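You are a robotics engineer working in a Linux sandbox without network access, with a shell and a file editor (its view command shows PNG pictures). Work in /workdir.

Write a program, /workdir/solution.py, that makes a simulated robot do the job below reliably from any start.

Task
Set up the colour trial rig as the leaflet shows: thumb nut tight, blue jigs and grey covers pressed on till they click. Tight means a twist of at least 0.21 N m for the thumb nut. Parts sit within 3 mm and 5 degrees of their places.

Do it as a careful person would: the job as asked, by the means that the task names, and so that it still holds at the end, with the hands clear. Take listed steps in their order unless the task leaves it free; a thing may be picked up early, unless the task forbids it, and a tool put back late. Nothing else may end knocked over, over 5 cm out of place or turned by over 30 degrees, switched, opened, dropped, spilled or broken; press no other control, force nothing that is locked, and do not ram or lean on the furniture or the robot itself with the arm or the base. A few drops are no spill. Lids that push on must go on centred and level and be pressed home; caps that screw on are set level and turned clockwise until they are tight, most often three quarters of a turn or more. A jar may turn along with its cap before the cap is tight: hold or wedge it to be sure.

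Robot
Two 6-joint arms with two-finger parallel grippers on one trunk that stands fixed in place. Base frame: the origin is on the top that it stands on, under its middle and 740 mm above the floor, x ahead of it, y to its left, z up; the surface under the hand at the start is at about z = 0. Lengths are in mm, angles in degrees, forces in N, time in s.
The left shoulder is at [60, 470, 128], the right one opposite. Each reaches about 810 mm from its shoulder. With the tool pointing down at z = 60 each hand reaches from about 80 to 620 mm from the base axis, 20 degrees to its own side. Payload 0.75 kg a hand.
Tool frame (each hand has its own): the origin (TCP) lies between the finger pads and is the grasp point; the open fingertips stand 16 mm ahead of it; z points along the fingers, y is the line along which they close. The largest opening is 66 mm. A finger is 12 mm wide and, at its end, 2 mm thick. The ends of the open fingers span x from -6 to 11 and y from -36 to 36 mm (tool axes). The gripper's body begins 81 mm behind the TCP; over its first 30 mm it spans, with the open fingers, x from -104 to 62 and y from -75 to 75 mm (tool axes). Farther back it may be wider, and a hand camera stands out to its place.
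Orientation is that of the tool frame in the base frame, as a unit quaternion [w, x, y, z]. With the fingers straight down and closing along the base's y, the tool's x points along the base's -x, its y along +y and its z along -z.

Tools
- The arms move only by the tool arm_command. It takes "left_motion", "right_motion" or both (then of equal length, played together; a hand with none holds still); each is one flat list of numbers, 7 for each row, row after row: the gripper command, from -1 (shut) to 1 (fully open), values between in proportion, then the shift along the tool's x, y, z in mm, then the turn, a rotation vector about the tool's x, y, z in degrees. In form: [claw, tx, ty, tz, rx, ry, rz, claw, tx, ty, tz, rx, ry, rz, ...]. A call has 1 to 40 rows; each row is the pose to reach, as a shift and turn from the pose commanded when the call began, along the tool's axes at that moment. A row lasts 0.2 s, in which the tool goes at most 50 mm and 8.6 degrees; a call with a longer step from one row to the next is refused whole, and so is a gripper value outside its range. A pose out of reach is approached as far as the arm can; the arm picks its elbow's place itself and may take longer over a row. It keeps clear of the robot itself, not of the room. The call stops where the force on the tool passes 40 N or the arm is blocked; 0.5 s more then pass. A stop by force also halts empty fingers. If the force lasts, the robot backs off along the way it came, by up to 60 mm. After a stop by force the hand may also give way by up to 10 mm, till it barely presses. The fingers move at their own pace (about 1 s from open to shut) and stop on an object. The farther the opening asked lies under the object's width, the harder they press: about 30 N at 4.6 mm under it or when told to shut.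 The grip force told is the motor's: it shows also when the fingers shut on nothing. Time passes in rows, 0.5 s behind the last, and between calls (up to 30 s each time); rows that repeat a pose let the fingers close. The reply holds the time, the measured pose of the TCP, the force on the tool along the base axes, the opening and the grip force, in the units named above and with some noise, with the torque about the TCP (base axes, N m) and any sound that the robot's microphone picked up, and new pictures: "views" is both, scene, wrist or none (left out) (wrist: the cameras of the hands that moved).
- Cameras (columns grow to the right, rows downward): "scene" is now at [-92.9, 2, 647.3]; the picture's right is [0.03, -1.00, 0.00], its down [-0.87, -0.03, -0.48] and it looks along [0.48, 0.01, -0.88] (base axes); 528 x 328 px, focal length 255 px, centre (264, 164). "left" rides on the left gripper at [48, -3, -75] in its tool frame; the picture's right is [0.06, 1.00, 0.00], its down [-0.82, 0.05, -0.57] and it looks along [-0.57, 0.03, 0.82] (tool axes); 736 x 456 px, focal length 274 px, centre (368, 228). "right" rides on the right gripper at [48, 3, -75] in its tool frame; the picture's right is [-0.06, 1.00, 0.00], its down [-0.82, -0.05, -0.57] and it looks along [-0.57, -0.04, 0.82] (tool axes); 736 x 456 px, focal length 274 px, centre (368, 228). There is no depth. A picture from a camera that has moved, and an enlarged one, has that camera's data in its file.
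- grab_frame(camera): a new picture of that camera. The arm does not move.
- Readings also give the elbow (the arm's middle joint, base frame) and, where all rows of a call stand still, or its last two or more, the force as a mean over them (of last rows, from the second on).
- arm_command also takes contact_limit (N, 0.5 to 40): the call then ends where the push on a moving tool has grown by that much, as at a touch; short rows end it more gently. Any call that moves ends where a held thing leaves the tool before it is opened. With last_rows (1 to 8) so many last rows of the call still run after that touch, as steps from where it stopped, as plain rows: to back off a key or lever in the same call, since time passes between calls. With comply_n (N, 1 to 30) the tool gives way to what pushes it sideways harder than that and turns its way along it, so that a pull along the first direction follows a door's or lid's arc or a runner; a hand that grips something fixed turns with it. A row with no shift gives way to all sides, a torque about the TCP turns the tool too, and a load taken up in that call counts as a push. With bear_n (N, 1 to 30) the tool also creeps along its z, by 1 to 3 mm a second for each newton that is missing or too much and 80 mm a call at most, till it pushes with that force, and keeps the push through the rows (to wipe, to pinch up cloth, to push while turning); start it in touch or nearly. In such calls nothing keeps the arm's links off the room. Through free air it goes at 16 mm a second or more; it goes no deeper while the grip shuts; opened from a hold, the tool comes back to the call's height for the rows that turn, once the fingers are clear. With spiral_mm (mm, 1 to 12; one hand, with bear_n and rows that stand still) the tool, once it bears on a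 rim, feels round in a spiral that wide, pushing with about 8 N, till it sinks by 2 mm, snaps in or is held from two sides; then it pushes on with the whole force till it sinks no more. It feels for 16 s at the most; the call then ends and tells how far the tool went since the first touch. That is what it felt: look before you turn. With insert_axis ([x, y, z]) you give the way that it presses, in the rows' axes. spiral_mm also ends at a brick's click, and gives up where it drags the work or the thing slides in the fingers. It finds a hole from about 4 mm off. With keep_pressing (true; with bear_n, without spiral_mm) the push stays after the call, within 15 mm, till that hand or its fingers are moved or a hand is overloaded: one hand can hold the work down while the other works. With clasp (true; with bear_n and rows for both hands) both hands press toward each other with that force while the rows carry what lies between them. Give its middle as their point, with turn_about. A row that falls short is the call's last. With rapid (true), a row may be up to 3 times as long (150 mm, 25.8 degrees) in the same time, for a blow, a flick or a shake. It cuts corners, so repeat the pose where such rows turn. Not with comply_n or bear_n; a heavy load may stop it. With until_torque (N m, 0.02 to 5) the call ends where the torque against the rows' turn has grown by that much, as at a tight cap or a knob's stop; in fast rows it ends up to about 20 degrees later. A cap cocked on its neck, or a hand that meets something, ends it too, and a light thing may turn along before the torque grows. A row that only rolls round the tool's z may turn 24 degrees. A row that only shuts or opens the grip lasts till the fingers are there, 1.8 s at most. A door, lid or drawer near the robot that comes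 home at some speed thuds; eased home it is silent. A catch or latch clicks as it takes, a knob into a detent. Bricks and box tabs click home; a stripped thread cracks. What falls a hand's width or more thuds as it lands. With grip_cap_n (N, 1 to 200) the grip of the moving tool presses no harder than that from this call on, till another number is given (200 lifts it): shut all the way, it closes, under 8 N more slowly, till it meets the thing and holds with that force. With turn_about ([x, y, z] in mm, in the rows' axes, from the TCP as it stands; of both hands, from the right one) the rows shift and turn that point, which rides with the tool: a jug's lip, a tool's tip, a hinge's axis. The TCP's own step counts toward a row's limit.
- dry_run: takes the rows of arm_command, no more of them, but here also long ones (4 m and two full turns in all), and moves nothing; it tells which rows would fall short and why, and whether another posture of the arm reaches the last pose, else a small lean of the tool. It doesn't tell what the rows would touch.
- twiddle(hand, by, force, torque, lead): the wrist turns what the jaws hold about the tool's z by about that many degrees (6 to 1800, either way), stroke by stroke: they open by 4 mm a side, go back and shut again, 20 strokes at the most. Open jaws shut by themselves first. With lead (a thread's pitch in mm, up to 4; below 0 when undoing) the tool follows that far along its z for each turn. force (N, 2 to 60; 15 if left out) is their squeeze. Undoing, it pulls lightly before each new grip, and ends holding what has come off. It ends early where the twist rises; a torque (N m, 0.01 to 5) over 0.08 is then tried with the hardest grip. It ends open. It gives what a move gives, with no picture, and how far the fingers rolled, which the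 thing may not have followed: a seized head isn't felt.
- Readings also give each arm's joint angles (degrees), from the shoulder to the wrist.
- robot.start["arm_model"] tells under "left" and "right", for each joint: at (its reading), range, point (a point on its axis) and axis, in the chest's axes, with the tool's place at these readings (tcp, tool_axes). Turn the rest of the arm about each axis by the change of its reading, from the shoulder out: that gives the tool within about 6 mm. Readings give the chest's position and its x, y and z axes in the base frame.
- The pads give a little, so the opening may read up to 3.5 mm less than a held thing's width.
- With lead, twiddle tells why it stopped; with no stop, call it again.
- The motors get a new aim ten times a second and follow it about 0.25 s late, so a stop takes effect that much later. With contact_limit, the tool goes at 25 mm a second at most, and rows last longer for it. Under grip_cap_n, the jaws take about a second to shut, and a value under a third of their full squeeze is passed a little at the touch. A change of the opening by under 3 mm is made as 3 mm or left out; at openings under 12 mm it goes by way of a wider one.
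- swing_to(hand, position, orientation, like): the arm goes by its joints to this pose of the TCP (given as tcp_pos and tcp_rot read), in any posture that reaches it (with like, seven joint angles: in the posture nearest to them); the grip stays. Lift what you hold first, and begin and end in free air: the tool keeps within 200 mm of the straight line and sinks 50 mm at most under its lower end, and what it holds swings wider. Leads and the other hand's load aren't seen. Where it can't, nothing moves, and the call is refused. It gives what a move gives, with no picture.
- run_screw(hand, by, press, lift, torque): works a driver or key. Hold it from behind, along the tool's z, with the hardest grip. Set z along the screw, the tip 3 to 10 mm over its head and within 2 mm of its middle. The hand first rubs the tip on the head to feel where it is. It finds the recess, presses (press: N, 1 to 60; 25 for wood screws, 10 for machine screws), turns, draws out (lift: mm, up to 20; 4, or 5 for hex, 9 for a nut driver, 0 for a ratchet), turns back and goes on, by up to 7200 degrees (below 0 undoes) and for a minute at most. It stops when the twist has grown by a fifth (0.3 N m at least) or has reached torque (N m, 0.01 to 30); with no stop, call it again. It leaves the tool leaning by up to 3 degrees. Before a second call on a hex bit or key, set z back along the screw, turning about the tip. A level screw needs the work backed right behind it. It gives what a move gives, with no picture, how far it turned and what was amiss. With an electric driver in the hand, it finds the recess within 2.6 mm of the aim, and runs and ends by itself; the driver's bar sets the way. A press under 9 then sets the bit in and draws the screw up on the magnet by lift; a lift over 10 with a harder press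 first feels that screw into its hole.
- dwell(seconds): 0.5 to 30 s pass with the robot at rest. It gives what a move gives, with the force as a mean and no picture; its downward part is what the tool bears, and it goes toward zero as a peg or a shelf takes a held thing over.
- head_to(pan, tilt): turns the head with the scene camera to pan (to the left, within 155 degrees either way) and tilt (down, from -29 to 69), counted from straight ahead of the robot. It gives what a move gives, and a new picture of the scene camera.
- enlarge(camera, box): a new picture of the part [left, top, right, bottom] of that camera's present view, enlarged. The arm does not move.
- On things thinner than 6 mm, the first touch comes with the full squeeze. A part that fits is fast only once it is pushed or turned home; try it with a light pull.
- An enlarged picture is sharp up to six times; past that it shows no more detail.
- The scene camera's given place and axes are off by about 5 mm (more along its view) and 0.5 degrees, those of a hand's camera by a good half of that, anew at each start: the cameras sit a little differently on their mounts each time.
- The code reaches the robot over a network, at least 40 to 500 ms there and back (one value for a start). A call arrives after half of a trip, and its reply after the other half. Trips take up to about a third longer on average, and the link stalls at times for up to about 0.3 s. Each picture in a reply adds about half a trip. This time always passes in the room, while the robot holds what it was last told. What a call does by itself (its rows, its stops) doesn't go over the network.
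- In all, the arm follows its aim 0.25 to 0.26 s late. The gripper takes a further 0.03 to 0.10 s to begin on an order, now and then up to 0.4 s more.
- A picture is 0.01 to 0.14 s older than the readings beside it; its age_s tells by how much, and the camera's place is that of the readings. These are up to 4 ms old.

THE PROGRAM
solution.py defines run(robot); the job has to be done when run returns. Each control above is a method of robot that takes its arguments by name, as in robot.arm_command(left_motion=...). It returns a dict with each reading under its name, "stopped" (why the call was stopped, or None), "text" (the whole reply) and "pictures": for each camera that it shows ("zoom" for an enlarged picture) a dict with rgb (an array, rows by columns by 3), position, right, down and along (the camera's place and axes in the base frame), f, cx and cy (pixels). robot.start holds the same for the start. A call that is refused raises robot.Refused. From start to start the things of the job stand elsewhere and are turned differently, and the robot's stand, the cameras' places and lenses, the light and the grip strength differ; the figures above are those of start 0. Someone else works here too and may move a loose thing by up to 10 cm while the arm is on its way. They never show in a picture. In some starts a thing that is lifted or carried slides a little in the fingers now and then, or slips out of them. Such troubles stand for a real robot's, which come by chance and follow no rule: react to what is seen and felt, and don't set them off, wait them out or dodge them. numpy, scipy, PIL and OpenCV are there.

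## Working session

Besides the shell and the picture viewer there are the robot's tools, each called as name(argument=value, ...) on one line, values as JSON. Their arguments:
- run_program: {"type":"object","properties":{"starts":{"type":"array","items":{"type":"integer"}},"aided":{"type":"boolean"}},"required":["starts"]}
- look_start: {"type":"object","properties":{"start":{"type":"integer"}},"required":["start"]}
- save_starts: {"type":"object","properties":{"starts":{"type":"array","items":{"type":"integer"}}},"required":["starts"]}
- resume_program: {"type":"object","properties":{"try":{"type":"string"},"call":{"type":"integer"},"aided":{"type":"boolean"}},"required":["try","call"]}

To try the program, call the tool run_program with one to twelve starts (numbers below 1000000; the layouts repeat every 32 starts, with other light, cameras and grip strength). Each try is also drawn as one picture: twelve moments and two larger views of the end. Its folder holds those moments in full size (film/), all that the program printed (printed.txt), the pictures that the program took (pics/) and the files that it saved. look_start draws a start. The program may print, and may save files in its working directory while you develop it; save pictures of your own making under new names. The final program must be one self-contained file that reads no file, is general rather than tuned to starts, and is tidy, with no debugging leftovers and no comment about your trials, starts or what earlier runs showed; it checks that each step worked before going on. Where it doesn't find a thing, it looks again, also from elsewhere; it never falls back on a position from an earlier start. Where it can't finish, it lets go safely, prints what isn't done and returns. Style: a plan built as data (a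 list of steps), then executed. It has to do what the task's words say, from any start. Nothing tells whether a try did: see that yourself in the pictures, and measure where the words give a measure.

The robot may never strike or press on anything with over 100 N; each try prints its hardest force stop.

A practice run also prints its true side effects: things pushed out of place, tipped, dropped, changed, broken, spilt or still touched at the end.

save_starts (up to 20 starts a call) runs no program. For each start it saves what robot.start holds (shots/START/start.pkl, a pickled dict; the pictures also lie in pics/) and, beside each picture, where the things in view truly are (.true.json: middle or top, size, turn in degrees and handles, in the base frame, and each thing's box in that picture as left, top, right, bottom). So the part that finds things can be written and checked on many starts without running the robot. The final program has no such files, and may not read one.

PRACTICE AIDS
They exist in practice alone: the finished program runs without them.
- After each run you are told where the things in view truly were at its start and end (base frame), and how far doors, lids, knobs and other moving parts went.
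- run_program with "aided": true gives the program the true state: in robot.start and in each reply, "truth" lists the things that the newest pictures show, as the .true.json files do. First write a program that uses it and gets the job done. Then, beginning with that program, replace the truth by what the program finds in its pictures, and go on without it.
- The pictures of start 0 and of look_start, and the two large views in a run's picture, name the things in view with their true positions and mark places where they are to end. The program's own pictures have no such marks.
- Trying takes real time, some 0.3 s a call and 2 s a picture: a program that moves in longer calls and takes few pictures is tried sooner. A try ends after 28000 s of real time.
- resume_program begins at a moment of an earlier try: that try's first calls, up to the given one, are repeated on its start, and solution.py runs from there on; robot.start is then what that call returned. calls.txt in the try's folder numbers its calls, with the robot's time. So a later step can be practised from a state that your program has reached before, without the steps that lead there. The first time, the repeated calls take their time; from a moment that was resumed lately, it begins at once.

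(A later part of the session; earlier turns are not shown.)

```bash
cd /workdir; cat src/c_parts.py
```

```text
# --------------------------------------------------------------------------
# The hand and the things of the job
# --------------------------------------------------------------------------

FINGERTIP, PAD_MIDDLE = 16.3, 2.2
PINS = [(a * 42.43, b * 42.43) for b in (1, -1) for a in (1, -1)]
BOTH = (1, -1)


def finger_points(opening):
    sections = [((-2.3, 7.6), (0, 1.8), FINGERTIP), ((-11, 12.6), (0, 12.4), -8),
                ((-21, 19), (4, 26), -35), ((-27, 26), (8, 32), -75)]
    points = np.vstack([corners(x, y, [z]) for x, y, z in sections]) + (0, opening / 2, 0)
    return points, points * (1, -1, 1)


FINGER = Solid(finger_points(0)[0], "hand")
PALM = Shape([box((-28, 28), (-75, 75), (-100, -75), "hand"), box((20, 62), (-22, 22), (-105, -66), "hand"),
              box((-104, -20), (-23, 23), (-128, -83), "hand"), box((-42, 42), (-42, 42), (-235, -100), "hand")])


LIMB = Shape([box((-45, 45), (-45, 45), (0, 330), "hand")])


def trunk_shape():
    """The head's pole and the stands of the arms."""
    solids = [turned([(52, 0), (52, 20), (44, 60)], "hand"),
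              Solid(np.vstack([ring(24, 60), ring(24, 520, (-110, 0))]), "hand")]
    for y in (470, -470):
        solids += [turned([(r, 0), (r, top)], "hand", (60, y)) for r, top in ((112, 12), (77, 80), (52, 170))]
        solids.append(box((-130, 0), (y - 50, y + 50), (0, 80), "hand"))
    return Shape(solids, spacing=9)


TRUNK = trunk_shape()


def base_shape():
    posts = [(72, 0), (-72, 0), (0, 72), (0, -72)]
    solids = [bevelled(84.8, 84.8, 30, 2.6, "base"), turned([(5, 30), (5, 55)], "steel", n=16),
              turned([(4, 55), (4, 91), (3, 92)], "steel", n=16)]
    solids += [box((-11.8, 11.8), (side * 84.8, side * 107), (0, 3.7), "base") for side in BOTH]
    solids += [turned([(3.7, 30), (3.7, 51), (2.7, 52)], "steel", at, 16) for at in PINS]
    solids += [turned([(5, 30), (5, 55)], "steel", at, 16) for at in posts]
    return Shape(solids, [circle(5, 55, at, 16) for at in posts], 5)


def rack_shape():
    pins = [turned([(3.3, 10), (3.3, 34), (2.3, 35)], "steel", (0, 52 * k), 12) for k in (-1.5, -0.5, 0.5, 1.5)]
    return Shape([bevelled(30, 99.5, 10, 2, "black")] + pins, spacing=4)


def wheel(radius, disc, tag):
    """A rubber tyre round a disc, which shows on both faces."""
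    return [turned([(radius - 1.4, 0.1), (radius, 1.4), (radius, 10.5), (radius - 1.4, 11.9)], "black"),
            turned([(disc, 0), (disc, 0.1)], tag), turned([(disc, 11.9), (disc, 12)], tag)]


def spindle_shape():
    return Shape(wheel(24, 19.9, "steel") + [turned([(9, 12), (9, 48), (6.3, 50.7)], "steel", n=24),
                                             turned([(3.4, 50.7), (3.4, 80), (2.4, 81)], "steel", n=16)], [circle(4.2, 0)])


def nut_shape():
    return Shape([turned([(8.8, 0), (8.8, 3)], "brass"), turned([(14.4, 3), (14.4, 15.2)], "brass")],
                 [circle(radius, z) for radius, z in ((4.4, 0), (8.75, 0), (14.35, 3), (14.35, 15.2), (4.4, 15.2))])


def jig_shape():
    """The stem runs along z and the head along x; the head's long wall is on the +y side."""
    neck = [corners((-4.8, 4.8), (-3, 3), [40.6]), corners((-6, 6), (5.9, 8.9), [63.2]),
            corners((-7.7, 7.7), (6, 10), [67.3])]
    wall = [corners((-26.6, 26.6), (8, 10), [67.3]), corners((-32.8, 32.8), (8, 9.2), (69.8, 81)),
            corners((-28.6, 28.6), (8, 10), (69.8, 90.2))]
    solids = [turned([(6.15, 0), (6.15, 40.6)], "stem", n=16), Solid(np.vstack(neck[:2]), "jig"),
              Solid(np.vstack(neck[1:]), "jig"), Solid(np.vstack(wall), "jig")]
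    for side in BOTH:
        barrel = [arch(8, 10, 90), arch(28.6, 10, 90), arch(32.9, 7.9, 90),
                  corners((8, 28.6), (-10, 10), [81]), corners([32.8], (-9, 9), [81])]
        solids.append(Solid(np.vstack(barrel) * (side, 1, 1), "jig"))
    return Shape(solids)


def cover_shape():
    """Standing on its four feet, with its length along x."""
    profile = ((31, 10.8), (31, 12.6), (34, 11.8), (35.7, 10.5), (35.7, 9.5))
    crown = np.array([arch(side * x, radius, 18.7) for side in BOTH for x, radius in profile])
    wall = np.vstack([corners((-31, 31), (10.8, 12.6), (2.9, 18.7)), corners((-35.7, 35.7), (9.6, 11.4), (2.9, 18.7))])
    foot = np.vstack([corners((20.5, 31), (10.8, 12.6), (2.9, 5)), corners((26, 32.4), (10.8, 12.6), [0]),
                      corners([35.7], (9.6, 11.4), (3, 5))])
    return Shape([Solid(crown[:, k:k + 3].reshape(-1, 3), "cover") for k in range(0, 10, 2)]
                 + [Solid(wall * (1, side, 1), "cover") for side in BOTH]
                 + [Solid(foot * (end, side, 1), "cover") for end in BOTH for side in BOTH])


class Grasp:
    """A tool pose in a thing's frame: a point of the thing lies between the pads, depth behind their tips.
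    A rough grasp is only for moving the thing about on the table."""

    def __init__(self, point, turn, depth, width, cost=0.0, rough=False):
        self.T = shift(*point) @ turn @ DOWN @ shift(-PAD_MIDDLE, 0, depth - FINGERTIP)
        self.width, self.cost, self.rough = width, cost, rough


def from_above(height, depth, width, yaws=(0,), leans=(0, 10, -10, 20, -20, 30, -30, -40), along=0.0, rough=False):
    return [Grasp((along, 0, height), rz(yaw) @ ry(lean), depth - abs(lean) / 20, width, abs(lean) / 12, rough)
            for yaw in yaws for lean in leans]


def from_side(height, depth, width):
    """Grasps of a round thing that has fallen over."""
    return ([Grasp((0, 0, height), ry(way * lean), depth, width, 4, True) for lean in (80, 95, 110, 125) for way in BOTH]
            + from_above(height, depth + 2.5, width, leans=(40, 48, -48, 56, -56, 64, -64), rough=True))


def across_channel(edge, centre, radius, slant, depth, places, leans):
    """Grasps of a channel on its side, between the upper wall's edge (y, z) and the round back (z, radius).
    The tool slants toward the back; slanting the other way, it takes the lower wall's edge."""
    side, a = np.sign(edge[0]), np.radians(slant)
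    width = radius + abs(edge[0] * np.sin(a)) + (centre - edge[1]) * np.cos(a)
    y, z = (0, centre) + (radius - width / 2) * np.array([-side * np.sin(a), np.cos(a)])
    return [Grasp((along, y, z), rx(side * (slant - 90)) @ rz(yaw) @ ry(lean), depth - abs(lean) / 10, width,
                  abs(2 - abs(slant) / 15) + abs(lean) / 10 + abs(along) / 10, True)
            for along in places for yaw in (0, 180) for lean in leans]


def toppled(tilt, shape):
    """The shape lying on the table, tipped about its x."""
    T = rx(tilt) @ shift(*-shape.centre)
    return shift(z=-apply(T, shape.points)[:, 2].min()) @ T


class Kind:
    """tilts are the ways it can lie on a table, the handiest first; turns are the yaws that leave it the same."""

    def __init__(self, name, shape, colour, count=1, grasps=(), tilts=(0,), turns=range(0, 360, 15), usual=(0,)):
        self.name, self.shape, self.colour, self.count = name, shape, colour, count
        self.grasps, self.tilts, self.turns, self.usual = grasps, tilts, turns, usual

    def lie(self, T):
        """The tilt that a thing at pose T is nearest to."""
        return min(self.tilts, key=lambda tilt: min(angle_between((T @ rz(yaw))[2, :3], rx(tilt)[2, :3])
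                                                    for yaw in self.turns))

    def is_usual(self, T):
        return self.lie(T) in self.usual + self.tilts[:1]


BASE = Kind("base", base_shape(), "base", turns=(0, 180))
RACK = Kind("rack", rack_shape(), "black", turns=(0, 180))
LEAFLET = Kind("leaflet", Shape([Solid(np.vstack([corners((0, 190), (-210, 210), [0]),
                                                  corners([150], (-210, 210), [260])]), "paper")], spacing=10),
               "paper", turns=(0,))
WHEEL = Kind("drive wheel", Shape(wheel(35.6, 30.9, "red") + [turned([(12, 12), (12, 24.1)], "red")],
                                  [circle(5.4, 0), circle(5.4, 24.1)]),
             "red", 1, from_above(19.5, 5, 24) + from_side(19.5, 2.5, 24)
             + [Grasp((way * 21, 0, 6), rx(180) @ ry(way * lean), 3, 63, 4, True) for lean in (30, 42) for way in BOTH],
             (0, 90, 180))
SPINDLE = Kind("wheel spindle", spindle_shape(), "steel", 4,
               from_above(35, 10, 18) + from_side(35, 5.5, 18), (0, 106.6))
SHIELD = Kind("spray shield", Shape([box((-80, 80), (-80, 80), (0, 2.3), "white"),
                                     turned([(13.9, 2.3), (13.9, 18.6)], "white")],
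                                    [circle(4.6, 18.6)] + [circle(10.5, 2.3, at) for at in PINS], 4),
              "white", 1, from_above(11.5, 6.5, 27.8, range(0, 90, 15)), turns=(0, 90, 180, 270))
NUT = Kind("thumb nut", nut_shape(), "brass", 1, from_above(8.5, 5.5, 29.6) + from_side(9, 3.5, 29.6)
           + [Grasp((0, 0, 6.5), rx(180) @ ry(lean), 3.5, 29.6, 4, True) for lean in (0, 30, -30, 42, -42, 55, -55)], (0, 90, 180))
CONE = Kind("drip cone", Shape([turned([(18.9, 0), (18.9, 2), (13, 9)], "yellow"),
                                turned([(13, 9), (13, 20)], "yellow")], [circle(9.5, 20), circle(9.5, 0)]),
            "yellow", 4, from_above(15.5, 5, 26) + from_side(15.5, 3.5, 26)
            + [Grasp((0, 0, 1), rx(180) @ ry(lean), 3.5, 37.8, 4, True) for lean in (30, -30, 42, -42)], (0, 108, 180))
JIG = Kind("trial jig", jig_shape(), "jig", 4,
           [Grasp((0, 0, at), rz(yaw) @ ry(-lean), 3.5, 12.3, abs(lean - 50) / 10 + abs(at - 29) / 6)
            for at in (29, 34, 22) for lean in (50, 56, 63, 70) for yaw in (90, -90)]
           + [Grasp((0, 0, at), rz(yaw) @ ry(way * lean), 3.5, 12.3, 1 + abs(lean - 90) / 12 + abs(at - 34) / 6, True)
              for at in (34, 22, 10) for lean in (90, 72, 108, 125) for yaw in (90, -90) for way in BOTH]
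           + [g for edge in ((10, 67.3), (-10, 81)) for slant, depth in ((0, 5), (20, 3))
              for g in across_channel(edge, 90, 10, slant, depth, (19, -19), (0, 25, -25))],
           (87.4, -86.8), (0,), (87.4, -86.8))
COVER = Kind("primed cover", cover_shape(), "cover", 4, from_above(19, 6, 25.2)
             + [g for slant in (30, 8) for g in across_channel((12.6, 2.9), 18.7, 12.6, slant, 2, [0], [0])]
             + [g for slant, depth in ((15, 5.5), (0, 10.4))
                for g in across_channel((12.6, 2.9), 18.7, 12.6, slant, depth, (0, 13, -13), (0, 20, -20, 35, -35))]
             + [g for slant in (2, -35, -50) for g in across_channel((12.6, 2.9), 18.7, 12.6, slant, 3.5, [0], (0, 20, -20))]
             + [Grasp((0, 0, 12), rx(180) @ rz(yaw) @ ry(lean), 5, 25.2, 4, True) for yaw in (0, 180) for lean in (0, 20, -20)],
             (0, 90, 112, 135, 157, 180), (0, 180), (90,))
FIXTURES = (BASE, LEAFLET, RACK)
PARTS = (WHEEL, SPINDLE, SHIELD, NUT, CONE, JIG, COVER)
```

```bash
cd /workdir; cat src/g_planning.py
```

```text
# --------------------------------------------------------------------------
# Room to move: obstacles, routes and the choice of grasps
# --------------------------------------------------------------------------

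JOINT_REACH = np.array([9, 9, 8, 4, 4, 2])  # about how far the hand goes for a degree of each joint
TIGHT, ROOMY = 1.5, 14.0  # the clearance wanted at the work, and on the way


class Thing:
    def __init__(self, kind, T, merit=0.0):
        self.kind, self.shape, self.merit = kind, kind.shape, merit
        self.T = self.surveyed = T
        self.seat = None
        self.seen_close = False
        self.misses = 0

    @property
    def loose(self):
        return self.seat is None and self.kind in PARTS

    @property
    def doubtful(self):
        return self.loose and not self.seen_close and self.merit < 0.75

    @property
    def middle(self):
        return apply(self.T, self.shape.centre)

    @property
    def cloud(self):
        return apply(self.T, self.shape.cloud)


class Load:
    """A thing in the hand; grip is its pose in the tool's frame, and origin the stance in which it was taken."""

    def __init__(self, thing, grip, origin=None):
        self.thing, self.shape, self.grip, self.origin = thing, thing.shape, grip, origin


class Obstacles:
    """The table top and a cloud of points to keep away from."""

    def __init__(self, clouds):
        points = np.vstack(clouds)
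        self.points = points[np.argsort(points[:, 1])]
        self.y = self.points[:, 1].copy()

    def around(self, points, T, reach):
        """The lowest of some points at pose T, and the obstacles near them, in their own frame."""
        world = apply(T, points)
        low, high = world.min(0) - reach, world.max(0) + reach
        slab = self.points[slice(*np.searchsorted(self.y, (low[1], high[1])))]
        slab = slab[slab[:, 2] > low[2]]
        return low[2] + reach, apply(inv(T), slab[(slab[:, 0] > low[0]) & (slab[:, 0] < high[0])])

    def gap(self, shape, T, reach):
        height, near = self.around(shape.points, T, reach)
        return min(height, shape.gap(near, reach))

    def finger_gap(self, T, opening, reach):
        height, near = self.around(np.vstack(finger_points(opening)), T, reach)
        near[:, 1] = np.abs(near[:, 1]) - opening / 2
        return min(height, FINGER.gap(near, reach))

    def clearance(self, arm, q, opening, load=None, reach=ROOMY):
        """The room round the fingers and their load; the bulkier parts of the arm need some more.
        Near its own stand the robot may refuse to move, so there the hand counts as having little room."""
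        frames = arm.frames(q)
        T = frames[-1]
        return min(self.finger_gap(T, opening, reach), self.gap(PALM, T, reach + 5) - 5,
                   self.gap(LIMB, frames[2], reach + 5) - 5,
                   self.gap(load.shape, T @ load.grip, reach) if load else reach,
                   np.interp(stand_gap(arm, T, opening), (0, 22, 34), (TIGHT, 4, reach + ROOMY)))


STANDS = Obstacles([TRUNK.cloud[np.abs(TRUNK.cloud[:, 1]) > 300]])


def stand_gap(arm, T, opening):
    if np.linalg.norm((T[:3, 3] - 100 * T[:3, 2] - arm.shoulder)[:2]) > 300:
        return np.inf
    near = STANDS.around(np.vstack([*finger_points(opening), PALM.points]), T, 34)[1]
    fingers = np.c_[near[:, 0], np.abs(near[:, 1]) - opening / 2, near[:, 2]]
    return min(PALM.gap(near, 34), FINGER.gap(fingers, 34))


def raised(arm, q, height):
    """A posture with the tool higher, and nearer to the shoulder where the reach calls for it."""
    T = arm.tool(q)
    inward = unit((arm.shoulder - T[:3, 3]) * (1, 1, 0))
    for pull in (0, 0.3, 0.6, 1, -0.5) if height else ():
        higher = arm.solve(shift(*(height * (UP + pull * inward))) @ T, 2)
        if higher is not None and np.abs(higher - q).max() < 50:
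            return higher
    return q


def route(arm, goal, obstacles, opening, margin=ROOMY):
    """Postures to pass on the way to a goal: over the things on the table, and no higher than needed."""
    start = arm.q

    def room(q):
        return obstacles.clearance(arm, q, opening, arm.load, margin)

    def underside(q):
        load = [apply(arm.load.grip, arm.load.shape.points)] if arm.load else []
        return apply(arm.tool(q), np.vstack([*finger_points(opening), PALM.points] + load))[:, 2].min()

    def free(a, b, least):
        shares = np.linspace(0, 1, int(np.abs(b - a) @ JOINT_REACH / 25) + 3)[1:]
        return all(room(a + (b - a) * share) >= least for share in np.random.default_rng(0).permutation(shares))

    leaving, arriving = min(room(start), margin) - 2, min(room(goal), margin) - 2
    near = np.linalg.norm(arm.tool(start)[:3, 3] - arm.tool(goal)[:3, 3]) < 80
    if near and free(start, goal, min(leaving, arriving)):
        return [goal]
    for level in (100, 130, 165, 205, 250):
        first, last = (raised(arm, q, max(level - underside(q), 0)) for q in (start, goal))
        if free(start, first, leaving) and free(last, goal, arriving) and free(first, last, margin - 2):
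            return [first, last, goal]
    way = explore(start, goal, lambda a, b: free(a, b, min(leaving, arriving)))
    if way is None:
        raise Trouble("no free way for the %s arm" % arm.name)
    return way


def explore(start, goal, free):
    """Grows trees of free moves from both ends till they meet. Returns the shortened way, or None."""
    rng, trees = np.random.default_rng(0), ([[start]], [[goal]])

    def nearest(tree, q):
        return min(tree, key=lambda branch: np.abs(branch[-1] - q) @ JOINT_REACH)

    for turn in range(1200):
        aim = start + (goal - start) * rng.uniform(-0.1, 1.1, 6) + rng.normal((0, -15, 0, 0, 0, 0), (14, 14, 18, 18, 18, 18))
        aim = np.clip(aim, np.r_[JOINT_LOW[:4] + 5, 20, -170], JOINT_HIGH - 5)
        branch = nearest(trees[turn % 2], aim)
        q = branch[-1] + (aim - branch[-1]) * min(1, 200 / (np.abs(aim - branch[-1]) @ JOINT_REACH))
        if free(branch[-1], q):
            trees[turn % 2].append(branch + [q])
            other = nearest(trees[1 - turn % 2], q)
            if free(q, other[-1]):
                way, short = (branch + [q] + other[::-1])[::1 - turn % 2 * 2], []
                while len(way) > 1:
                    way = way[next(k for k in range(len(way) - 1, 0, -1) if k == 1 or free(way[0], way[k])):]
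                    short.append(way[0])
                return short
    return None


def strain(q):
    """What speaks against a posture: a stretched elbow, and a wrist near its limits."""
    return (max(0, 55 - q[2]) / 10 + max(0, q[2] - 155) / 10 + abs(q[3]) / 50 + (q[5] / 130) ** 2
            + max(0, q[4] - 112) / 10 + max(0, 35 - q[4]) / 10)


class Stance:
    """The hand at a thing: where it grips, and where it hovers empty and loaded."""

    def __init__(self, arm, grasp, place, opening, empty, loaded, cost):
        self.arm, self.grasp, self.place, self.opening = arm, grasp, place, opening
        self.empty, self.loaded, self.cost, self.tool = empty, loaded, cost, place @ grasp.T

    def way(self, hover):
        """The shift from the grip to a hover."""
        return self.arm.tool(hover)[:3, 3] - self.tool[:3, 3]


def stance(arm, thing, grasp, place, obstacles, lift=0.0, limit=np.inf):
    """Plans a grasp of a thing at a place, which it has to leave straight up by lift. None if there is no room."""
    T = place @ grasp.T
    q = arm.solve(T)
    if q is None or strain(q) >= limit:
        return None
    gaps = {grasp.width + spare: obstacles.clearance(arm, q, grasp.width + spare, reach=6) for spare in (14, 8)}
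    opening = max(gaps, key=lambda width: min(gaps[width], 3) + width / 100)
    if gaps[opening] < TIGHT:
        return None
    itself, load = Obstacles([apply(place, thing.shape.cloud)]), Load(thing, inv(grasp.T))

    def hover(direction, least, clear):
        for distance in range(15, 170, 15):
            there = arm.solve(shift(*(direction * distance)) @ T, 3)
            if there is None or np.abs(there - q).max() > 50 or obstacles.clearance(arm, there, opening, reach=2) < TIGHT:
                return None
            if distance >= least and clear(there) >= ROOMY - 2:
                return there
        return None

    empty = hover(-T[:3, 2], 60, lambda there: min(o.clearance(arm, there, opening) for o in (obstacles, itself)))
    if empty is None:
        return None
    inward = unit((arm.shoulder - T[:3, 3]) * (1, 1, 0))
    for slant in (0, 0.35) if lift == 0 and place[2, 3] < 45 else (0,):
        loaded = q if lift is None else hover(unit(UP + slant * inward), lift + 15,
                                              lambda there: obstacles.clearance(arm, there, grasp.width, load))
        if loaded is not None:
            cost = max(strain(q), strain(loaded)) + (6 - gaps[opening]) / 3 + (opening < grasp.width + 10) / 2
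            return Stance(arm, grasp, place, opening, empty, loaded, cost + 6 * slant + 3 * arm.sameness(T))
    return None


def best_stance(arm, thing, grasp, places, obstacles, lift=0.0, limit=np.inf):
    """The cheapest stance at any of some (pose, cost) places."""
    hand = apply(grasp.T, np.vstack([*finger_points(grasp.width + 8), PALM.points]))
    rows = np.array([place[2] for place, _ in places])
    upright = (rows[:, :3] @ grasp.T[:3, 2] < -0.25) & ((hand @ rows[:, :3].T).min(0) + rows[:, 3] > TIGHT)
    postures = [(arm.solve(place @ grasp.T), place, cost) for (place, cost), ok in zip(places, upright) if ok and cost < limit]
    best = None
    for _, place, cost in sorted((p for p in postures if p[0] is not None), key=lambda p: strain(p[0]) + p[2]):
        found = stance(arm, thing, grasp, place, obstacles, lift, limit - cost)
        if found and found.cost + cost < limit:
            found.cost += cost
            best, limit = found, found.cost
    return best


def alike(kind, T):
    """The poses in which a thing looks as it does at T, at no cost."""
    return [(T @ rz(yaw), 0.0) for yaw in kind.turns]


EASY = {True: 7.5, False: 14.0}  # the most that a good move costs, to the rig or to the table
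Move = collections.namedtuple("Move", "thing pick put cost final")


class Destination:
    """Some (pose, cost) places for a thing; it remembers the best stance there for each arm and grasp."""

    def __init__(self, thing, places, obstacles, lift=0.0, final=False):
        self.thing, self.obstacles, self.final = thing, obstacles, final
        self.grasps = sorted((g for g in thing.kind.grasps if places and not (final and g.rough)), key=lambda g: g.cost)
        self.stance = functools.cache(lambda arm, grasp: best_stance(arm, thing, grasp, places, obstacles, lift))

    def move(self, arms, T, limit=np.inf):
        """The best move that brings the thing here from pose T, or None."""
        thing, places, best = self.thing, alike(self.thing.kind, T), None
        for grasp, arm in itertools.product(self.grasps, arms):
            pick = grasp.cost < limit and best_stance(arm, thing, grasp, places, self.obstacles, 0, limit - grasp.cost)
            put = pick and self.stance(arm, grasp)
            if put and grasp.cost + pick.cost + put.cost < limit:
                limit = grasp.cost + pick.cost + put.cost
                best = Move(thing, pick, put, limit, self.final)
        return best


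def free_spots(thing, obstacles, rig, shunned=(0, 0), distance=0):
    """A few roomy points of the table with their costs: near the thing and the rig, and a distance off a shunned point."""
    x, y = rig.T[:2, 3]
    spots = np.mgrid[130:500:20, y - 390:y + 390:20].reshape(2, -1).T
    spots = spots[np.linalg.norm(spots - shunned[:2], axis=1) > distance]
    room = cKDTree(obstacles.points[:, :2]).query(spots)[0] - thing.shape.radius
    cost = np.maximum(60 - room, 0) / 15 + np.linalg.norm(spots - thing.middle[:2], axis=1) / 300
    cost += np.linalg.norm(spots - (x - 80, y), axis=1) / 200
    hidden = (spots[:, 0] > x) & (np.abs(spots[:, 1] - y) < 190)
    chosen = []
    for k in np.argsort(cost):
        if room[k] > 8 and not hidden[k] and all(np.linalg.norm(spots[k] - spots[j]) > 110 for j in chosen):
            chosen.append(k)
    return [(spots[k], cost[k]) for k in chosen[:5]]


LETTING_GO = ((0, 0), (0, 9), (12, 0), (-12, 0), (22, 0), (-22, 0), (27, 3), (-27, 3))  # lean, and height over the table


def releases(thing, spots, tilts, ways=LETTING_GO):
    """Poses at some spots from which the thing, let go, comes to lie with one of the tilts, the first if it can be."""
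    shape = thing.shape
    lies = [(shift(z=height) @ toppled(tilt + lean, shape) @ rz(spin), abs(lean) / 10 + height ** 0.5 - 2.5 * gain)
            for gain, tilt in enumerate(reversed(tilts)) for lean, height in ways
            if thing.kind.lie(rx(tilt + lean)) == tilt for spin in ((90, -90) if shape.round else (0,))]
    return [(shift(*spot) @ rz(yaw) @ T, cost + extra) for spot, cost in spots
            for yaw in range(0, 360, 30) for T, extra in lies]


def righting(thing, spots, obstacles):
    """The destination at which a thing comes to lie in a handier way than now."""
    tilts = thing.kind.tilts
    return Destination(thing, releases(thing, spots, tilts[:tilts.index(thing.kind.lie(thing.T))]), obstacles)


def restaging(arms, thing, spots, obstacles, onward):
    """The destination at which a thing lies as it does now, but can go on to one of the onward destinations."""
    places, known = [], {}
    for place, cost in releases(thing, spots, [thing.kind.lie(thing.T)], LETTING_GO[:1]):
        key = tuple(np.r_[place[:2, 3], 10 * place[:3, 2], 10 * place[:3, 0] * (not thing.shape.round)].round())
        if key not in known:
            known[key] = next(filter(None, (d.move(arms, place, EASY[d.final]) for d in onward)), None)
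        if known[key]:
            places.append((place, cost + known[key].cost))
    return Destination(thing, places, obstacles)


def lying_over(thing, T, others):
    """Those of the others that a thing at pose T would meet when it is lifted."""
    raised = [inv(shift(z=height) @ T) for height in range(4, 120, 4)]
    near = [t for t in others if t is not thing
            and np.linalg.norm((t.middle - apply(T, thing.shape.centre))[:2]) < t.shape.radius + thing.shape.radius]
    return [t for t in near if t.middle[2] > T[2, 3] - 15
            and any(thing.shape.gap(apply(back, t.cloud), 0) < -(1 if thing.kind is SHIELD else 2.5) for back in raised)]
```

```bash
cd /workdir; cat src/e_arm.py src/h_survey.py
```

```text
# --------------------------------------------------------------------------
# The arms
# --------------------------------------------------------------------------

JOINT_LOW = np.array([-175, -104, 2, -175, -105, -175.0])
JOINT_HIGH = np.array([175, 70, 178, 175, 126, 175.0])
JOINT_STIFFNESS = np.array([43, 265, 227, 10.4, 37, 10.4])  # N m per radian
JOINT_PLAY = np.array([0.12, 1.1, 0.39, 0.11, 0.15, 0.135])  # half the dead band of friction, degrees
UPPER_ARM, FOREARM, WRIST_TO_TCP = (59.55, 0, 300), 300, 199.7
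FULL_OPENING, THINNEST = 66.0, 0.25


class Trouble(Exception):
    """A step did not go as meant."""


class Stopped(Trouble):
    """The robot ended a move before its last row."""


class Arm:
    """One arm: its kinematics, its calibration and moves that allow for its friction."""

    def __init__(self, robot, name):
        self.robot, self.name = robot, name
        self.side = 1 if name == "right" else -1
        self.shoulder = np.array([60.0, -470.0 * self.side, 128.0])
        self.offsets, self.stand, self.clicks = np.zeros(6), np.zeros(3), 0
        self.read(robot.start)
        self.mount = inv(self.tool(self.joints)) @ camera_pose(robot.start["pictures"][name])
        self.given_mount = self.mount
        self.command = self.tool(self.joints)
        self.sag = np.zeros(6)
        self.doubt = np.diag(np.square(np.r_[3, 3, 3, 1, 1, 1, 0.05, 0.3, 0.3, 0.15, 0.15, 0.1]))
        self.opening = FULL_OPENING
        self.calibrated = False
        self.load = None
        self.tried = []  # the tool poses at which the present step has worked on a thing

    # Kinematics

    def frames(self, q):
        s = self.side
        waist = shift(*(self.shoulder + self.stand)) @ rz(s * q[0])
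        shoulder = waist @ ry(q[1])
        elbow = shoulder @ shift(*UPPER_ARM) @ ry(q[2])
        forearm = elbow @ shift(z=FOREARM) @ rz(s * q[3])
        wrist = forearm @ ry(q[4])
        return waist, shoulder, elbow, forearm, wrist, wrist @ rz(s * q[5]) @ shift(z=WRIST_TO_TCP)

    def tool(self, q):
        return self.frames(q)[-1]

    def jacobian(self, q):
        """The TCP's shift (mm) and turn (degrees), in base axes, for a degree of each joint."""
        frames, s = self.frames(q), self.side
        axes = np.array([F[:3, k] * sign for F, k, sign in zip(frames, (2, 1, 1, 2, 1, 2), (s, 1, 1, s, 1, s))])
        levers = frames[-1][:3, 3] - np.array([F[:3, 3] for F in frames])
        return np.vstack([np.radians(np.cross(axes, levers)).T, axes.T])

    def solve(self, T, margin=4.0):
        """The joint angles for a tool pose, or None where it is out of comfortable reach."""
        w = T[:3, 3] - T[:3, 2] * WRIST_TO_TCP - self.shoulder - self.stand
        upper, crank = np.linalg.norm(UPPER_ARM), np.arctan2(UPPER_ARM[0], UPPER_ARM[2])
        cosine = (w @ w - upper ** 2 - FOREARM ** 2) / (2 * upper * FOREARM)
        if abs(cosine) > np.cos(np.radians(3 * margin)) or np.hypot(w[0], w[1]) < 20 * margin:
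            return None
        bend = np.arccos(cosine)
        lean = np.arctan2(np.hypot(w[0], w[1]), w[2]) - np.arctan2(FOREARM * np.sin(bend), upper + FOREARM * cosine)
        waist, lift, elbow = heading(w), np.degrees(lean - crank), np.degrees(bend + crank)
        M = (rz(waist) @ ry(lift + elbow))[:3, :3].T @ T[:3, :3]
        q = np.array([self.side * waist, lift, elbow, self.side * heading(M[:, 2]), angle_between(M[:, 2], UP),
                      self.side * heading((-M[2, 0], M[2, 1]))])
        inside = np.all((q - self.offsets > JOINT_LOW + margin) & (q - self.offsets < JOINT_HIGH - margin))
        return q if inside and q[4] > 4 * margin else None

    def posture(self, T):
        q = self.solve(T, 0.5)
        if q is None:
            raise Trouble("the %s arm cannot reach" % self.name)
        return q

    def sameness(self, T):
        """How much of what was tried lies near a tool pose."""
        return sum(np.exp(-np.square(np.linalg.norm((T - other)[:3], axis=0) / (0.35, 0.35, 0.35, 25)).sum())
                   for other in self.tried)

    # Readings

    def read(self, reply):
        name = self.name
        q = np.delete(reply[name + "_joint angles"], 2)
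        w, x, y, z = reply[name + "_tcp_rot"]
        T, J = self.tool(q), self.jacobian(q) / np.array([0.12, 0.12, 0.12, 0.08, 0.08, 0.08])[:, None]
        turn = Rotation.from_quat([x, y, z, w]) * Rotation.from_matrix(T[:3, :3]).inv()
        gap = np.r_[(reply[name + "_tcp_pos"] + self.stand - T[:3, 3]) / 0.12, turn.as_rotvec(degrees=True) / 0.08]
        self.joints = q + np.linalg.solve(J.T @ J + np.eye(6) / 0.04 ** 2, J.T @ gap)
        self.width = reply[name + "_gripper_width"]
        self.squeeze = reply[name + "_grasp_force"]
        self.force = np.array(reply.get(name + "_mean force", reply[name + "_wrist_force"]))
        self.moment = np.array(reply[name + "_moment"])
        self.reply = reply
        self.listen(reply)

    def listen(self, reply):
        self.clicks += any(sound in str(reply.get("heard")) for sound in ("snap", "click"))

    @property
    def q(self):
        return self.joints + self.offsets

    @property
    def pose(self):
        return self.tool(self.q)

    # Motion

    def send(self, aims, opening=None, **options):
        """Plays a list of poses as rows."""
        self.opening = self.opening if opening is None else float(np.clip(opening, 0, FULL_OPENING))
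        poses = []
        for last, aim in zip([self.command] + aims, aims):
            step = to_twist(inv(last) @ aim)
            count = int(max(np.linalg.norm(step[:3]) / 46, np.linalg.norm(step[3:]) / 8.2)) + 1
            poses += [last @ from_twist(step * (k + 1) / count) for k in range(count)]
        for first in range(0, len(poses), 40):
            part, origin = poses[first:first + 40], inv(self.command)
            rows = [[2 * self.opening / FULL_OPENING - 1, *to_twist(origin @ T)] for T in part]
            self.read(self.robot.arm_command(**{self.name + "_motion": np.ravel(rows).tolist()}, **options))
            if self.reply["stopped"] or "out of reach" in self.reply["text"]:
                self.lose_track(5)
                raise Stopped("the %s arm stopped: %s" % (self.name, self.reply["stopped"] or "out of reach"))
            self.command = part[-1]
            self.blur(0.37, 0.12)

    def lever(self):
        """How a twist about the shoulder shows at the commanded TCP."""
        A = np.eye(6)
        A[:3, 3:] = np.radians(np.cross(np.eye(3), self.command[:3, 3] - self.shoulder)).T
        return A

    def blur(self, mm, degrees):
        spread = np.linalg.inv(self.lever()) * np.repeat((mm, degrees), 3)
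        self.doubt[:6, :6] += spread @ spread.T

    def lose_track(self, mm):
        """The robot has changed its command by itself, to about one that holds the tool where it is."""
        self.command = self.tool(self.joints - self.droop(self.q) + self.sag)
        self.doubt[:6, :], self.doubt[:, :6] = 0, 0
        self.blur(mm, mm / 6)

    def learn(self, goal, lead, travel):
        """A Kalman step: a miss is put down to the command having drifted, and to the joints' sag."""
        self.doubt[6:, 6:] += np.diag(np.square(min(travel, 60) * np.array([0, 0.6, 0.6, 0.6, 0.6, 0.2]) / 1000))
        H = np.c_[np.linalg.solve(self.jacobian(self.joints), self.lever()), -np.eye(6)]
        noise = 0.04 + self.dead_band(goal) * np.where(np.abs(lead) == 1, 0.03, 0.8)
        gain = self.doubt @ H.T @ np.linalg.inv(H @ self.doubt @ H.T + np.diag(noise ** 2))
        change = gain @ (self.q - goal)
        self.doubt -= gain @ H @ self.doubt
        self.command = about(self.shoulder, from_twist(change[:6])) @ self.command
        self.sag += change[6:]

    def dead_band(self, q):
        """How far each joint's aim has to lead before it moves; the shoulder's grows with its load."""
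        upper, fore = np.radians(q[1]), np.radians(q[1] + q[2])
        load = 0.66 * np.sin(upper) + 0.115 * np.cos(upper) + 0.355 * np.sin(fore)
        return JOINT_PLAY * [1, max(abs(load), 0.25), 1, 1, 1, 1]

    def droop(self, q):
        """How far the weight of the arm bends each joint away from its aim."""
        upper, fore, T = np.radians(q[1]), np.radians(q[1] + q[2]), self.tool(q)
        by_hand, by_camera = np.cross(T[:3, [2, 0]].T, -UP) @ self.jacobian(q)[3:]
        by_arm = (0, 0.97 * np.sin(upper) + 0.12 * np.cos(upper) + 0.47 * np.sin(fore), 0.35 * np.sin(fore), 0, 0, 0)
        return by_arm + by_hand * (0, 0.1, 0.07, 0.41, -0.3, 0) - by_camera * (0, 0, 0, 0.1, 0, 0.2)

    def follow(self, path, opening=None, free=True, push=(0, 0, 0), rest=1, **options):
        """Goes through true joint angles, aiming past each by the friction and by a wanted push."""
        trail, aims = [self.q] * 3 + list(path), []
        for q, earlier in zip(path, trail):
            load = np.degrees(np.degrees(self.jacobian(q)[:3].T) @ push / 1000 / JOINT_STIFFNESS)
            lead = np.clip((load if np.any(push) else q - earlier) / 0.04, -1, 1)
            aims.append(self.tool(q - self.offsets - self.droop(q) + self.sag + self.dead_band(q) * lead + load))
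        self.send(aims + aims[-1:] * rest, opening, **options)
        if free:
            self.learn(path[-1], lead, np.abs(path[-1] - trail[0])[1:5].max())

    def line(self, T, step=25.0):
        """Joint angles along the straight way to T, slowing down at the end."""
        start = self.pose
        twist = to_twist(inv(start) @ T)
        rows = max(np.linalg.norm(twist[:3]) / step, np.linalg.norm(twist[3:]) / 7)
        path = [self.posture(start @ from_twist(twist * share)) for share in eased(rows)]
        if np.abs(np.diff([self.q] + path, axis=0)).max() > 40:
            raise Trouble("the %s wrist cannot follow" % self.name)
        return path

    def glide(self, T, step=25.0, **options):
        self.follow(self.line(T, step), **options)

    def draw(self, way):
        """Shifts the tool along a straight way, or as much of it as is in reach."""
        goals = [shift(*(way * share)) @ self.pose for share in np.linspace(1, 0.3, 8)]
        self.glide(next((T for T in goals if self.solve(T, 1.5) is not None), goals[0]), 12)

    def sweep(self, stops, **options):
        """Goes by the joints through a list of postures."""
        path, last = [], self.q
        for q in stops:
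            along = [self.tool(p) for p in np.linspace(last, q, 9)]
            steps = np.array([to_twist(inv(a) @ b) for a, b in zip(along, along[1:])])
            rows = 8 * max(np.linalg.norm(steps[:, :3], axis=1).max() / 40, np.linalg.norm(steps[:, 3:], axis=1).max() / 7.5)
            path += [last + (q - last) * share for share in eased(rows)]
            last = q
        self.follow(path, **options)

    def settle(self, T, across, along, tries=4):
        """Corrects the tool's place by the readings, till it is within so many mm across and along the vertical."""
        for _ in range(tries):
            error = self.pose[:3, 3] - T[:3, 3]
            if np.hypot(*error[:2]) < across and abs(error[2]) < along:
                return
            self.glide(T)

    def set_opening(self, opening, most=200):
        self.send([self.command] * 3, opening, grip_cap_n=most)

    def limbs(self):
        """The arm's bulk, as (shape, pose) pairs."""
        frames = self.frames(self.q)
        return [(LIMB, frames[1]), (LIMB, frames[2]), (PALM, frames[-1])]

    def picture(self):
        reply = self.robot.grab_frame(camera=self.name)
        self.listen(reply)
        return reply["pictures"][self.name]

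    def holds(self):
        """Whether the load is still between the fingers."""
        self.read(self.robot.dwell(seconds=0.5))
        return self.load is not None and self.width > self.load.origin.grasp.width - 7


def eased(rows):
    """Shares of a way of so many rows, with shorter steps at both ends."""
    if rows < 0.15:
        return np.ones(1)
    count = int(np.ceil(rows))
    steps = np.r_[[0.5] * (count > 1), np.ones(max(count - 1, 1)), 0.45, 0.12]
    return np.cumsum(steps) / steps.sum()


# --------------------------------------------------------------------------
# Finding things: a picture is laid flat on the table and matched by colour
# --------------------------------------------------------------------------

CELL = 2.0
GRID = np.stack(np.meshgrid(np.arange(-60, 780, CELL), np.arange(-900, 760, CELL), [0.0], indexing="ij"), -1)[:, :, 0]
BENCH = (GRID[..., 1] > -740) & (GRID[..., 1] < 560)
FAR_EDGE = 196  # of the table, from the foot of the leaflet
BLACK, ORANGE = (-3, -0.55, 0, 0.35, 0, 0.22), (-1.2, 0.6, 0.2, 0.9, -0.25, 0.45)
PALETTE = {  # ranges of brightness, red over green and blue over green, counted from the table's
    "table": [(-0.9, 0.45, -0.06, 0.035, -0.06, 0.04)],
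    "base": [(-1.2, -0.25, -0.2, -0.025, 0.06, 0.24)],
    "paper": [(-0.25, 0.8, 0.07, 0.17, -0.02, 0.075)],
    "white": [(0, 0.8, 0.07, 0.32, -0.02, 0.07)],
    "steel": [(-0.55, 0.8, 0.035, 0.15, 0.025, 0.12)],
    "cover": [(-0.7, 0.7, 0, 0.17, 0.085, 0.2), (-1.1, -0.3, -0.06, 0.17, 0.065, 0.2)],
    "red": [(-1.8, 0.2, 0.8, 2.2, -0.1, 0.35)],
    "yellow": [(-1.6, 0.4, 0.12, 0.55, -2, -0.3)],
    "brass": [(-1.8, -0.2, 0.12, 0.55, -1.3, -0.2), (0.05, 1.2, 0.03, 0.5, -1, -0.08)],
    "jig": [(-1.2, 0.4, -0.3, 0.3, 0.24, 0.7), ORANGE],
    "stem": [BLACK, ORANGE],
    "black": [BLACK],
}
ZOOM = 4
TILES = [[132 * i, 41 + 82 * j, 132 * i + 132, 123 + 82 * j] for j in range(3) for i in range(4)]


def stitched(overview, tiles):
    """One sharp picture from an overview and enlarged parts of it, in the overview's colours."""
    rgb = cv2.resize(overview["rgb"], None, fx=ZOOM, fy=ZOOM, interpolation=cv2.INTER_CUBIC)
    for (left, top, right, bottom), tile in zip(TILES, tiles):
        coarse = overview["rgb"][top:bottom, left:right].astype(np.float32)
        small = cv2.resize(tile["rgb"], coarse.shape[1::-1], interpolation=cv2.INTER_AREA).astype(np.float32)
        ratio = (cv2.GaussianBlur(coarse, (0, 0), 9) + 8) / (cv2.GaussianBlur(small, (0, 0), 9) + 8)
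        size = ((right - left) * ZOOM, (bottom - top) * ZOOM)
        sharp = (cv2.resize(tile["rgb"], size, interpolation=cv2.INTER_AREA) + 8.0) * cv2.resize(ratio, size) - 8
        rgb[top * ZOOM:bottom * ZOOM, left * ZOOM:right * ZOOM] = np.clip(sharp, 0, 255)
    return dict(overview, rgb=rgb, **{key: overview[key] * ZOOM for key in ("f", "cx", "cy")})


def grown(mask, mm):
    size = 2 * int(round(mm / CELL)) + 1
    return cv2.dilate(mask.astype(np.uint8), cv2.getStructuringElement(cv2.MORPH_ELLIPSE, (size, size))) > 0


def window(image, corner, size):
    """A part of a map, with zeros where it reaches over the map's edge."""
    out = np.zeros(size, np.float32)
    low, high = np.clip(corner, 0, image.shape), np.clip(corner + size, 0, image.shape)
    if np.all(high > low):
        a, b = low - corner, high - corner
        out[a[0]:b[0], a[1]:b[1]] = image[low[0]:high[0], low[1]:high[1]]
    return out


class Ground:
    """What a loose thing may lie on: the table, the top of the base, or the shield once it is in place."""

    def __init__(self, things):
        plates = [t for t in things if t.kind is BASE or (t.kind is SHIELD and t.seat)]
        self.plates = [(inv(t.T), t.shape.solids[0].high[0], apply(t.T, t.shape.solids[0].high)[2]) for t in plates]

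    def under(self, points, margin):
        """The height of the ground under each point; the plates count as wider by the margin."""
        return np.max([top * (np.abs(apply(back, points)[..., :2]).max(-1) < half + margin)
                       for back, half, top in self.plates] or [np.zeros(np.shape(points)[:-1])], 0)

    def depth(self, points):
        """How far the deepest of some points lies in the ground."""
        return (self.under(points, -3) - points[:, 2]).max()

    def along(self, eye, seed, height):
        """Where on the ground a thing can lie whose middle, of that height, shows in front of a point of the table."""
        spots = [seed + (eye - seed) * (level + height) / eye[2] - height * UP for level in [0] + [p[2] for p in self.plates]]
        return [spot for spot in spots if self.under(spot, -10) - 1 < spot[2] < self.under(spot, 5) + 1]


class Overhead:
    """A view laid flat on the table: where each material's colour shows, and what is accounted for."""

    def __init__(self, view, known=()):
        self.view, self.ground = view, Ground(known)
        pixels = view.project(GRID)
        self.edge = next((t.T[0, 3] + FAR_EDGE for t in known if t.kind is LEAFLET), 730)
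        self.open = view.shows(pixels) & (view.depth(GRID) > 20) & (GRID[..., 0] < self.edge - 4)
        for shape, T in view.screens:
            self.open &= ~grown(self.painted(shape, T) > 0, 6)
        colours = view.sample(colour_of(view.rgb), pixels)
        bare = self.open & BENCH & (GRID[..., 0] > 60)
        for thing in known:
            bare &= self.painted(thing.shape, thing.T) == 0
        colours -= self.table_colour(colours[bare if bare.any() else BENCH])
        self.maps = {tag: np.any([cv2.inRange(colours, r[::2], r[1::2]) for r in ranges], 0) & self.open
                     for tag, ranges in PALETTE.items()}
        self.odd = self.open & ~self.maps["table"]
        for thing in known:
            self.account_for(thing)

    @staticmethod
    def table_colour(colours):
        """The commonest greenish colour."""
        colours = colours[::max(len(colours) // 3000, 1)]
        green = colours[colours[:, 1] <= np.percentile(colours[:, 1], 70)]
        crowd = cKDTree(green[:, 1:]).query_ball_point(green[:, 1:], 0.02, return_length=True)
        return np.median(green[np.abs(green[:, 1:] - green[crowd.argmax(), 1:]).max(1) < 0.04], 0)

    def cast(self, points):
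        """The map cells (row, column) on which points show."""
        eye = self.view.eye
        flat = eye[:2] + (points[..., :2] - eye[:2]) * eye[2] / np.maximum(eye[2] - points[..., 2:], 0.12 * eye[2])
        return (flat - GRID[0, 0, :2]) / CELL

    def painted(self, shape, T, corner=(0, 0), size=GRID.shape[:2]):
        """For each cell the number of the shape's solid that shows there, or 0."""
        image = np.zeros(size, np.uint8)
        eye = apply(inv(T), self.view.eye)
        for k in np.argsort([-np.linalg.norm(s.centre - eye) for s in shape.solids]):
            cells = (self.cast(apply(T, shape.solids[k].points)) - corner)[:, ::-1]
            hull = cv2.convexHull(cells.astype(np.float32))[:, 0]
            hull -= 0.45 * unit(hull - hull.mean(0))
            cv2.fillConvexPoly(image, np.rint(hull * 16).astype(np.int32), int(k) + 1, shift=4)
        return image

    def account_for(self, thing):
        """Takes a thing's own colours off the maps; what lies on top of it stays."""
        image, tags = self.painted(thing.shape, thing.T), [s.tag for s in thing.shape.solids]
        near = grown(image > 0, 4)
        own = np.zeros_like(near)
        for tag in set(tags):
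            own |= self.maps[tag] & grown(np.isin(image, 1 + np.flatnonzero(np.array(tags) == tag)), 4)
        own = near & grown(own, 2) if thing.kind is not LEAFLET else near
        self.maps = {tag: image & ~own for tag, image in self.maps.items()}
        self.odd &= ~own

    def evidence(self, kind):
        """For each of a kind's materials, and for its surroundings, what each cell says for or against it."""
        against = -0.4 * self.odd - self.maps["table"]
        layers = {s.tag: np.where(self.maps[s.tag], 1, against / (2 if s.tag == "steel" else 1)) for s in kind.shape.solids}
        layers["around"] = -0.7 * self.maps[kind.colour]
        layers["decides"] = self.odd | self.maps["table"]
        return {name: layer.astype(np.float32) for name, layer in layers.items()}

    def match(self, kind, T, reach, evidence):
        """Slides a thing over the map by up to reach. Returns the best score (1 at most) and pose."""
        cells = np.clip(self.cast(apply(T, kind.shape.points)), -20, np.array(GRID.shape[:2]) + 20)
        corner = np.floor(cells.min(0)).astype(int) - 5
        size, slack = np.ceil(cells.max(0)).astype(int) + 6 - corner, int(reach / CELL)
        image, tags = self.painted(kind.shape, T, corner, size), np.array([""] + [s.tag for s in kind.shape.solids])

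        def total(name, mask):
            return cv2.matchTemplate(window(evidence[name], corner - slack, size + 2 * slack),
                                     mask.astype(np.float32), cv2.TM_CCORR)

        scores = sum(total(tag, (tags == tag)[image]) for tag in set(tags[1:]))
        scores += total("around", grown(image > 0, 8) & ~grown(image > 0, 2))
        scores /= 0.7 * total("decides", image > 0) + 0.3 * np.count_nonzero(image) + 1
        best = np.unravel_index(scores.argmax(), scores.shape)
        eye, middle = self.view.eye, apply(T, kind.shape.centre)
        return scores[best], shift(*(np.array(best) - slack) * CELL * (1 - middle[2] / eye[2])) @ T

    def refutes(self, thing):
        """Whether the view shows that a thing is not at its place."""
        image = self.painted(thing.shape, thing.T) > 0
        return np.count_nonzero(image & self.maps["table"]) > 0.25 * np.count_nonzero(image)

    def seeds(self, kind, region):
        """Points of the table on which the kind's colour shows."""
        spread = kind.shape.radius / 4 / CELL
        density = cv2.GaussianBlur((self.maps[kind.colour] & region).astype(np.float32), (0, 0), spread)
        peaks = (density == ndimage.maximum_filter(density, int(2 * spread) * 2 + 1)) & (density > 0.12)
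        chosen = []
        for point in GRID[peaks][np.argsort(-density[peaks])][:400]:
            if all(np.linalg.norm(point - other) > 0.6 * kind.shape.radius for other in chosen):
                chosen.append(point)
        return chosen[:30]

    def guesses(self, kind, region, tilts):
        """Likely poses of things of a kind, as (score, pose): a few for each seed and way of lying."""
        evidence, eye, radius, found = self.evidence(kind), self.view.eye, kind.shape.radius, []

        def best(T, yaws, reach):
            middle = apply(T, kind.shape.centre)
            return max((self.match(kind, about(middle, rz(yaw)) @ T, reach, evidence) for yaw in yaws),
                       key=lambda option: option[0])

        lies = [(tilt, toppled(tilt, kind.shape)) for tilt in tilts]
        starts = [(tilt, shift(*spot) @ T) for seed in self.seeds(kind, region) for tilt, T in lies
                  for spot in self.ground.along(eye, seed, apply(T, kind.shape.centre)[2])]
        for tilt, T in starts:
            step = 2.5 if kind in FIXTURES else 15
            yaws = np.arange(-10, 11, step) if kind in FIXTURES else np.arange(0, 360 / (1 if tilt % 180 else len(kind.turns)), step)
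            score, T = best(T, yaws, 0.7 * radius + 8)
            for turn in (0, 180) if kind is COVER and tilt else (0,):
                T = about(apply(T, kind.shape.centre), rz(turn)) @ T
                for _ in range(4 if kind in FIXTURES else 2):
                    score, T = best(T, (0, -step / 3, step / 3) if len(yaws) > 1 else (0,), radius / 6 + 2)
                if score > 0.2 and not any(np.all(np.abs(to_twist(inv(T) @ other)) < 4) for _, other in found):
                    found.append((score, T))
        return found

    def clutter(self, things):
        """Points on whatever else may stand on the table, as high as its outline in the picture allows."""
        odd = self.odd & ~self.maps["yellow"] & (GRID[..., 0] < self.edge - 20)
        for thing in things:
            odd &= ~grown(self.painted(thing.shape, thing.T) > 0, 24)
        odd = cv2.morphologyEx(odd.astype(np.uint8), cv2.MORPH_OPEN, np.ones((3, 3), np.uint8))
        points, columns = GRID[::3, ::3][odd[::3, ::3] > 0], []
        odd = grown(odd, 4)
        for height in range(0, 170, 8):
            cells = np.rint(self.cast(points + height * UP)).astype(int)
            points = points[odd[tuple(np.clip(cells, 0, np.array(odd.shape) - 1).T)]]
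            columns.append(points + (height + 4) * UP)
        return np.vstack(columns)


FLAT, LOOSE = (5, 5, 0.5, 0.4, 0.4, 8), (6, 6, 5, 7, 7, 8)


def nearer(shape, T, eye, height):
    """The pose drawn toward the eye, till it lies so much higher."""
    way = eye - apply(T, shape.centre)
    return shift(*way * height / way[2]) @ T


def lifted(shape, T, eye, ground, supports):
    """The pose drawn toward the eye till the shape no longer sinks into the ground or other things."""
    for height in range(0, 90, 2):
        there = nearer(shape, T, eye, height)
        points = apply(there, shape.cloud[::4])
        if ground.depth(points) < 1.5 and all(other.gap(apply(inv(place), points), 0) > -3.6 for other, place in supports):
            return there
    return T


def fitted(kind, T, view, things):
    """Fits a guess to the picture's edges: as it would lie on the ground, or else leaning, perhaps on other things."""
    shape, middle, ground = kind.shape, apply(T, kind.shape.centre), Ground(things)
    reach = int(np.clip(7 * view.f / np.linalg.norm(middle - view.eye), 7, 16))
    reaches = (reach, int(0.7 * reach), 5, 4, 3, 3)
    near = [(t.shape, t.T) for t in things if np.linalg.norm(t.middle - middle) < t.shape.radius + shape.radius + 60]
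    best = fit(shape, T, [view], FLAT, reaches, near)
    if kind in PARTS and best.support < 0.75:
        best = max(best, fit(shape, slid(shape, T, view, 9, near), [view], FLAT, reaches, near), key=lambda f: f.support)
    steady = kind.is_usual(T) or (shape.round and kind.lie(T) == 180)
    free = steady and all(other.gap(apply(inv(place) @ T, shape.cloud), 9) > 8 for other, place in near)
    if kind in FIXTURES or best.support > 0.93 or free:
        return best

    def leaning(T):
        for _ in range(2):
            found = fit(shape, lifted(shape, T, view.eye, ground, near), [view], LOOSE, reaches, near)
            T = found.T
        depth = ground.depth(apply(T, shape.cloud))
        found.T, found.support = nearer(shape, T, view.eye, max(depth, 0)), found.support * (depth < 3)
        return found

    options = [leaning(T)]
    if max(best.support, options[0].support) < 0.65 and steady:
        options += [leaning(slid(shape, about(middle, rz(way) @ rx(20) @ rz(-way)) @ T, view, 12, near))
                    for way in range(0, 360, 45)]
    other = max(options, key=lambda found: found.support * min(found.count / best.count, 1) if best.count else 0)
    return other if other.support > best.support + 0.04 else best


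class Guess:
    """A pose that a thing may have. It counts as rated once it is fitted beside all the things found so far."""

    def __init__(self, kind, T, merit, expected=False):
        self.kind, self.T, self.merit, self.expected = kind, T, merit, expected
        self.rated, self.edges = None, 0.0

    def distance(self, other):
        centre = self.kind.shape.centre
        return np.linalg.norm(apply(self.T, centre) - apply(other.T, centre)) if other.kind is self.kind else np.inf

    def rate(self, flat, evidence, things):
        """Shiny things take on the table's colour, so for one that is expected a clear outline is enough."""
        kind, self.merit, self.rated = self.kind, 0.0, len(things)
        if self.expected or flat.match(kind, self.T, 8, evidence)[0] > 0.2:
            found = fitted(kind, self.T, flat.view, things)
            score = flat.match(kind, found.T, 2, evidence)[0]
            score = max(score, 0.45) if self.expected and found.support * min(found.count / 50, 1) > 0.7 else score
            if score > 0.2:
                self.merit = 0.4 * score + 0.6 * found.support - (0 if self.expected or kind.is_usual(found.T) else 0.04)
                self.T, self.edges = found.T, found.count * (found.support - 0.6)


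def find(flat, wanted, known, region=BENCH, upset=(), hints=()):
    """Finds up to wanted[kind] things beside the known ones; hints are things that are expected.
    Only kinds in upset may lie in unusual ways; of two good readings of one, that with more edges for it wins."""
    guesses = [Guess(thing.kind, thing.T, 2, True) for thing in hints]
    guesses += [Guess(kind, T, 0.5 + score / 2) for kind in wanted if wanted[kind]
                for score, T in flat.guesses(kind, region, kind.tilts if kind in upset else kind.usual)]
    evidence, found = functools.lru_cache(None)(lambda kind, count: flat.evidence(kind)), []
    while True:
        guesses = [g for g in guesses if g.merit >= (0.5 if g.kind in FIXTURES else 0.6)
                   and sum(t.kind is g.kind for t in found) < wanted[g.kind] and all(g.distance(t) > 14 for t in found)]
        if not guesses:
            return found
        first = max(guesses, key=lambda g: g.merit)
        rivals = [g for g in guesses if g.kind in upset and g.distance(first) < 14 and g.merit > first.merit - 0.1]
        stale = next((g for g in [first] + rivals if g.rated != len(known + found)), None)
        if stale:
            stale.rate(flat, evidence(stale.kind, len(found)), known + found)
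        else:
            best = max([first] + rivals, key=lambda g: g.edges)
            found.append(Thing(best.kind, best.T, best.merit))
            flat.account_for(found[-1])
```

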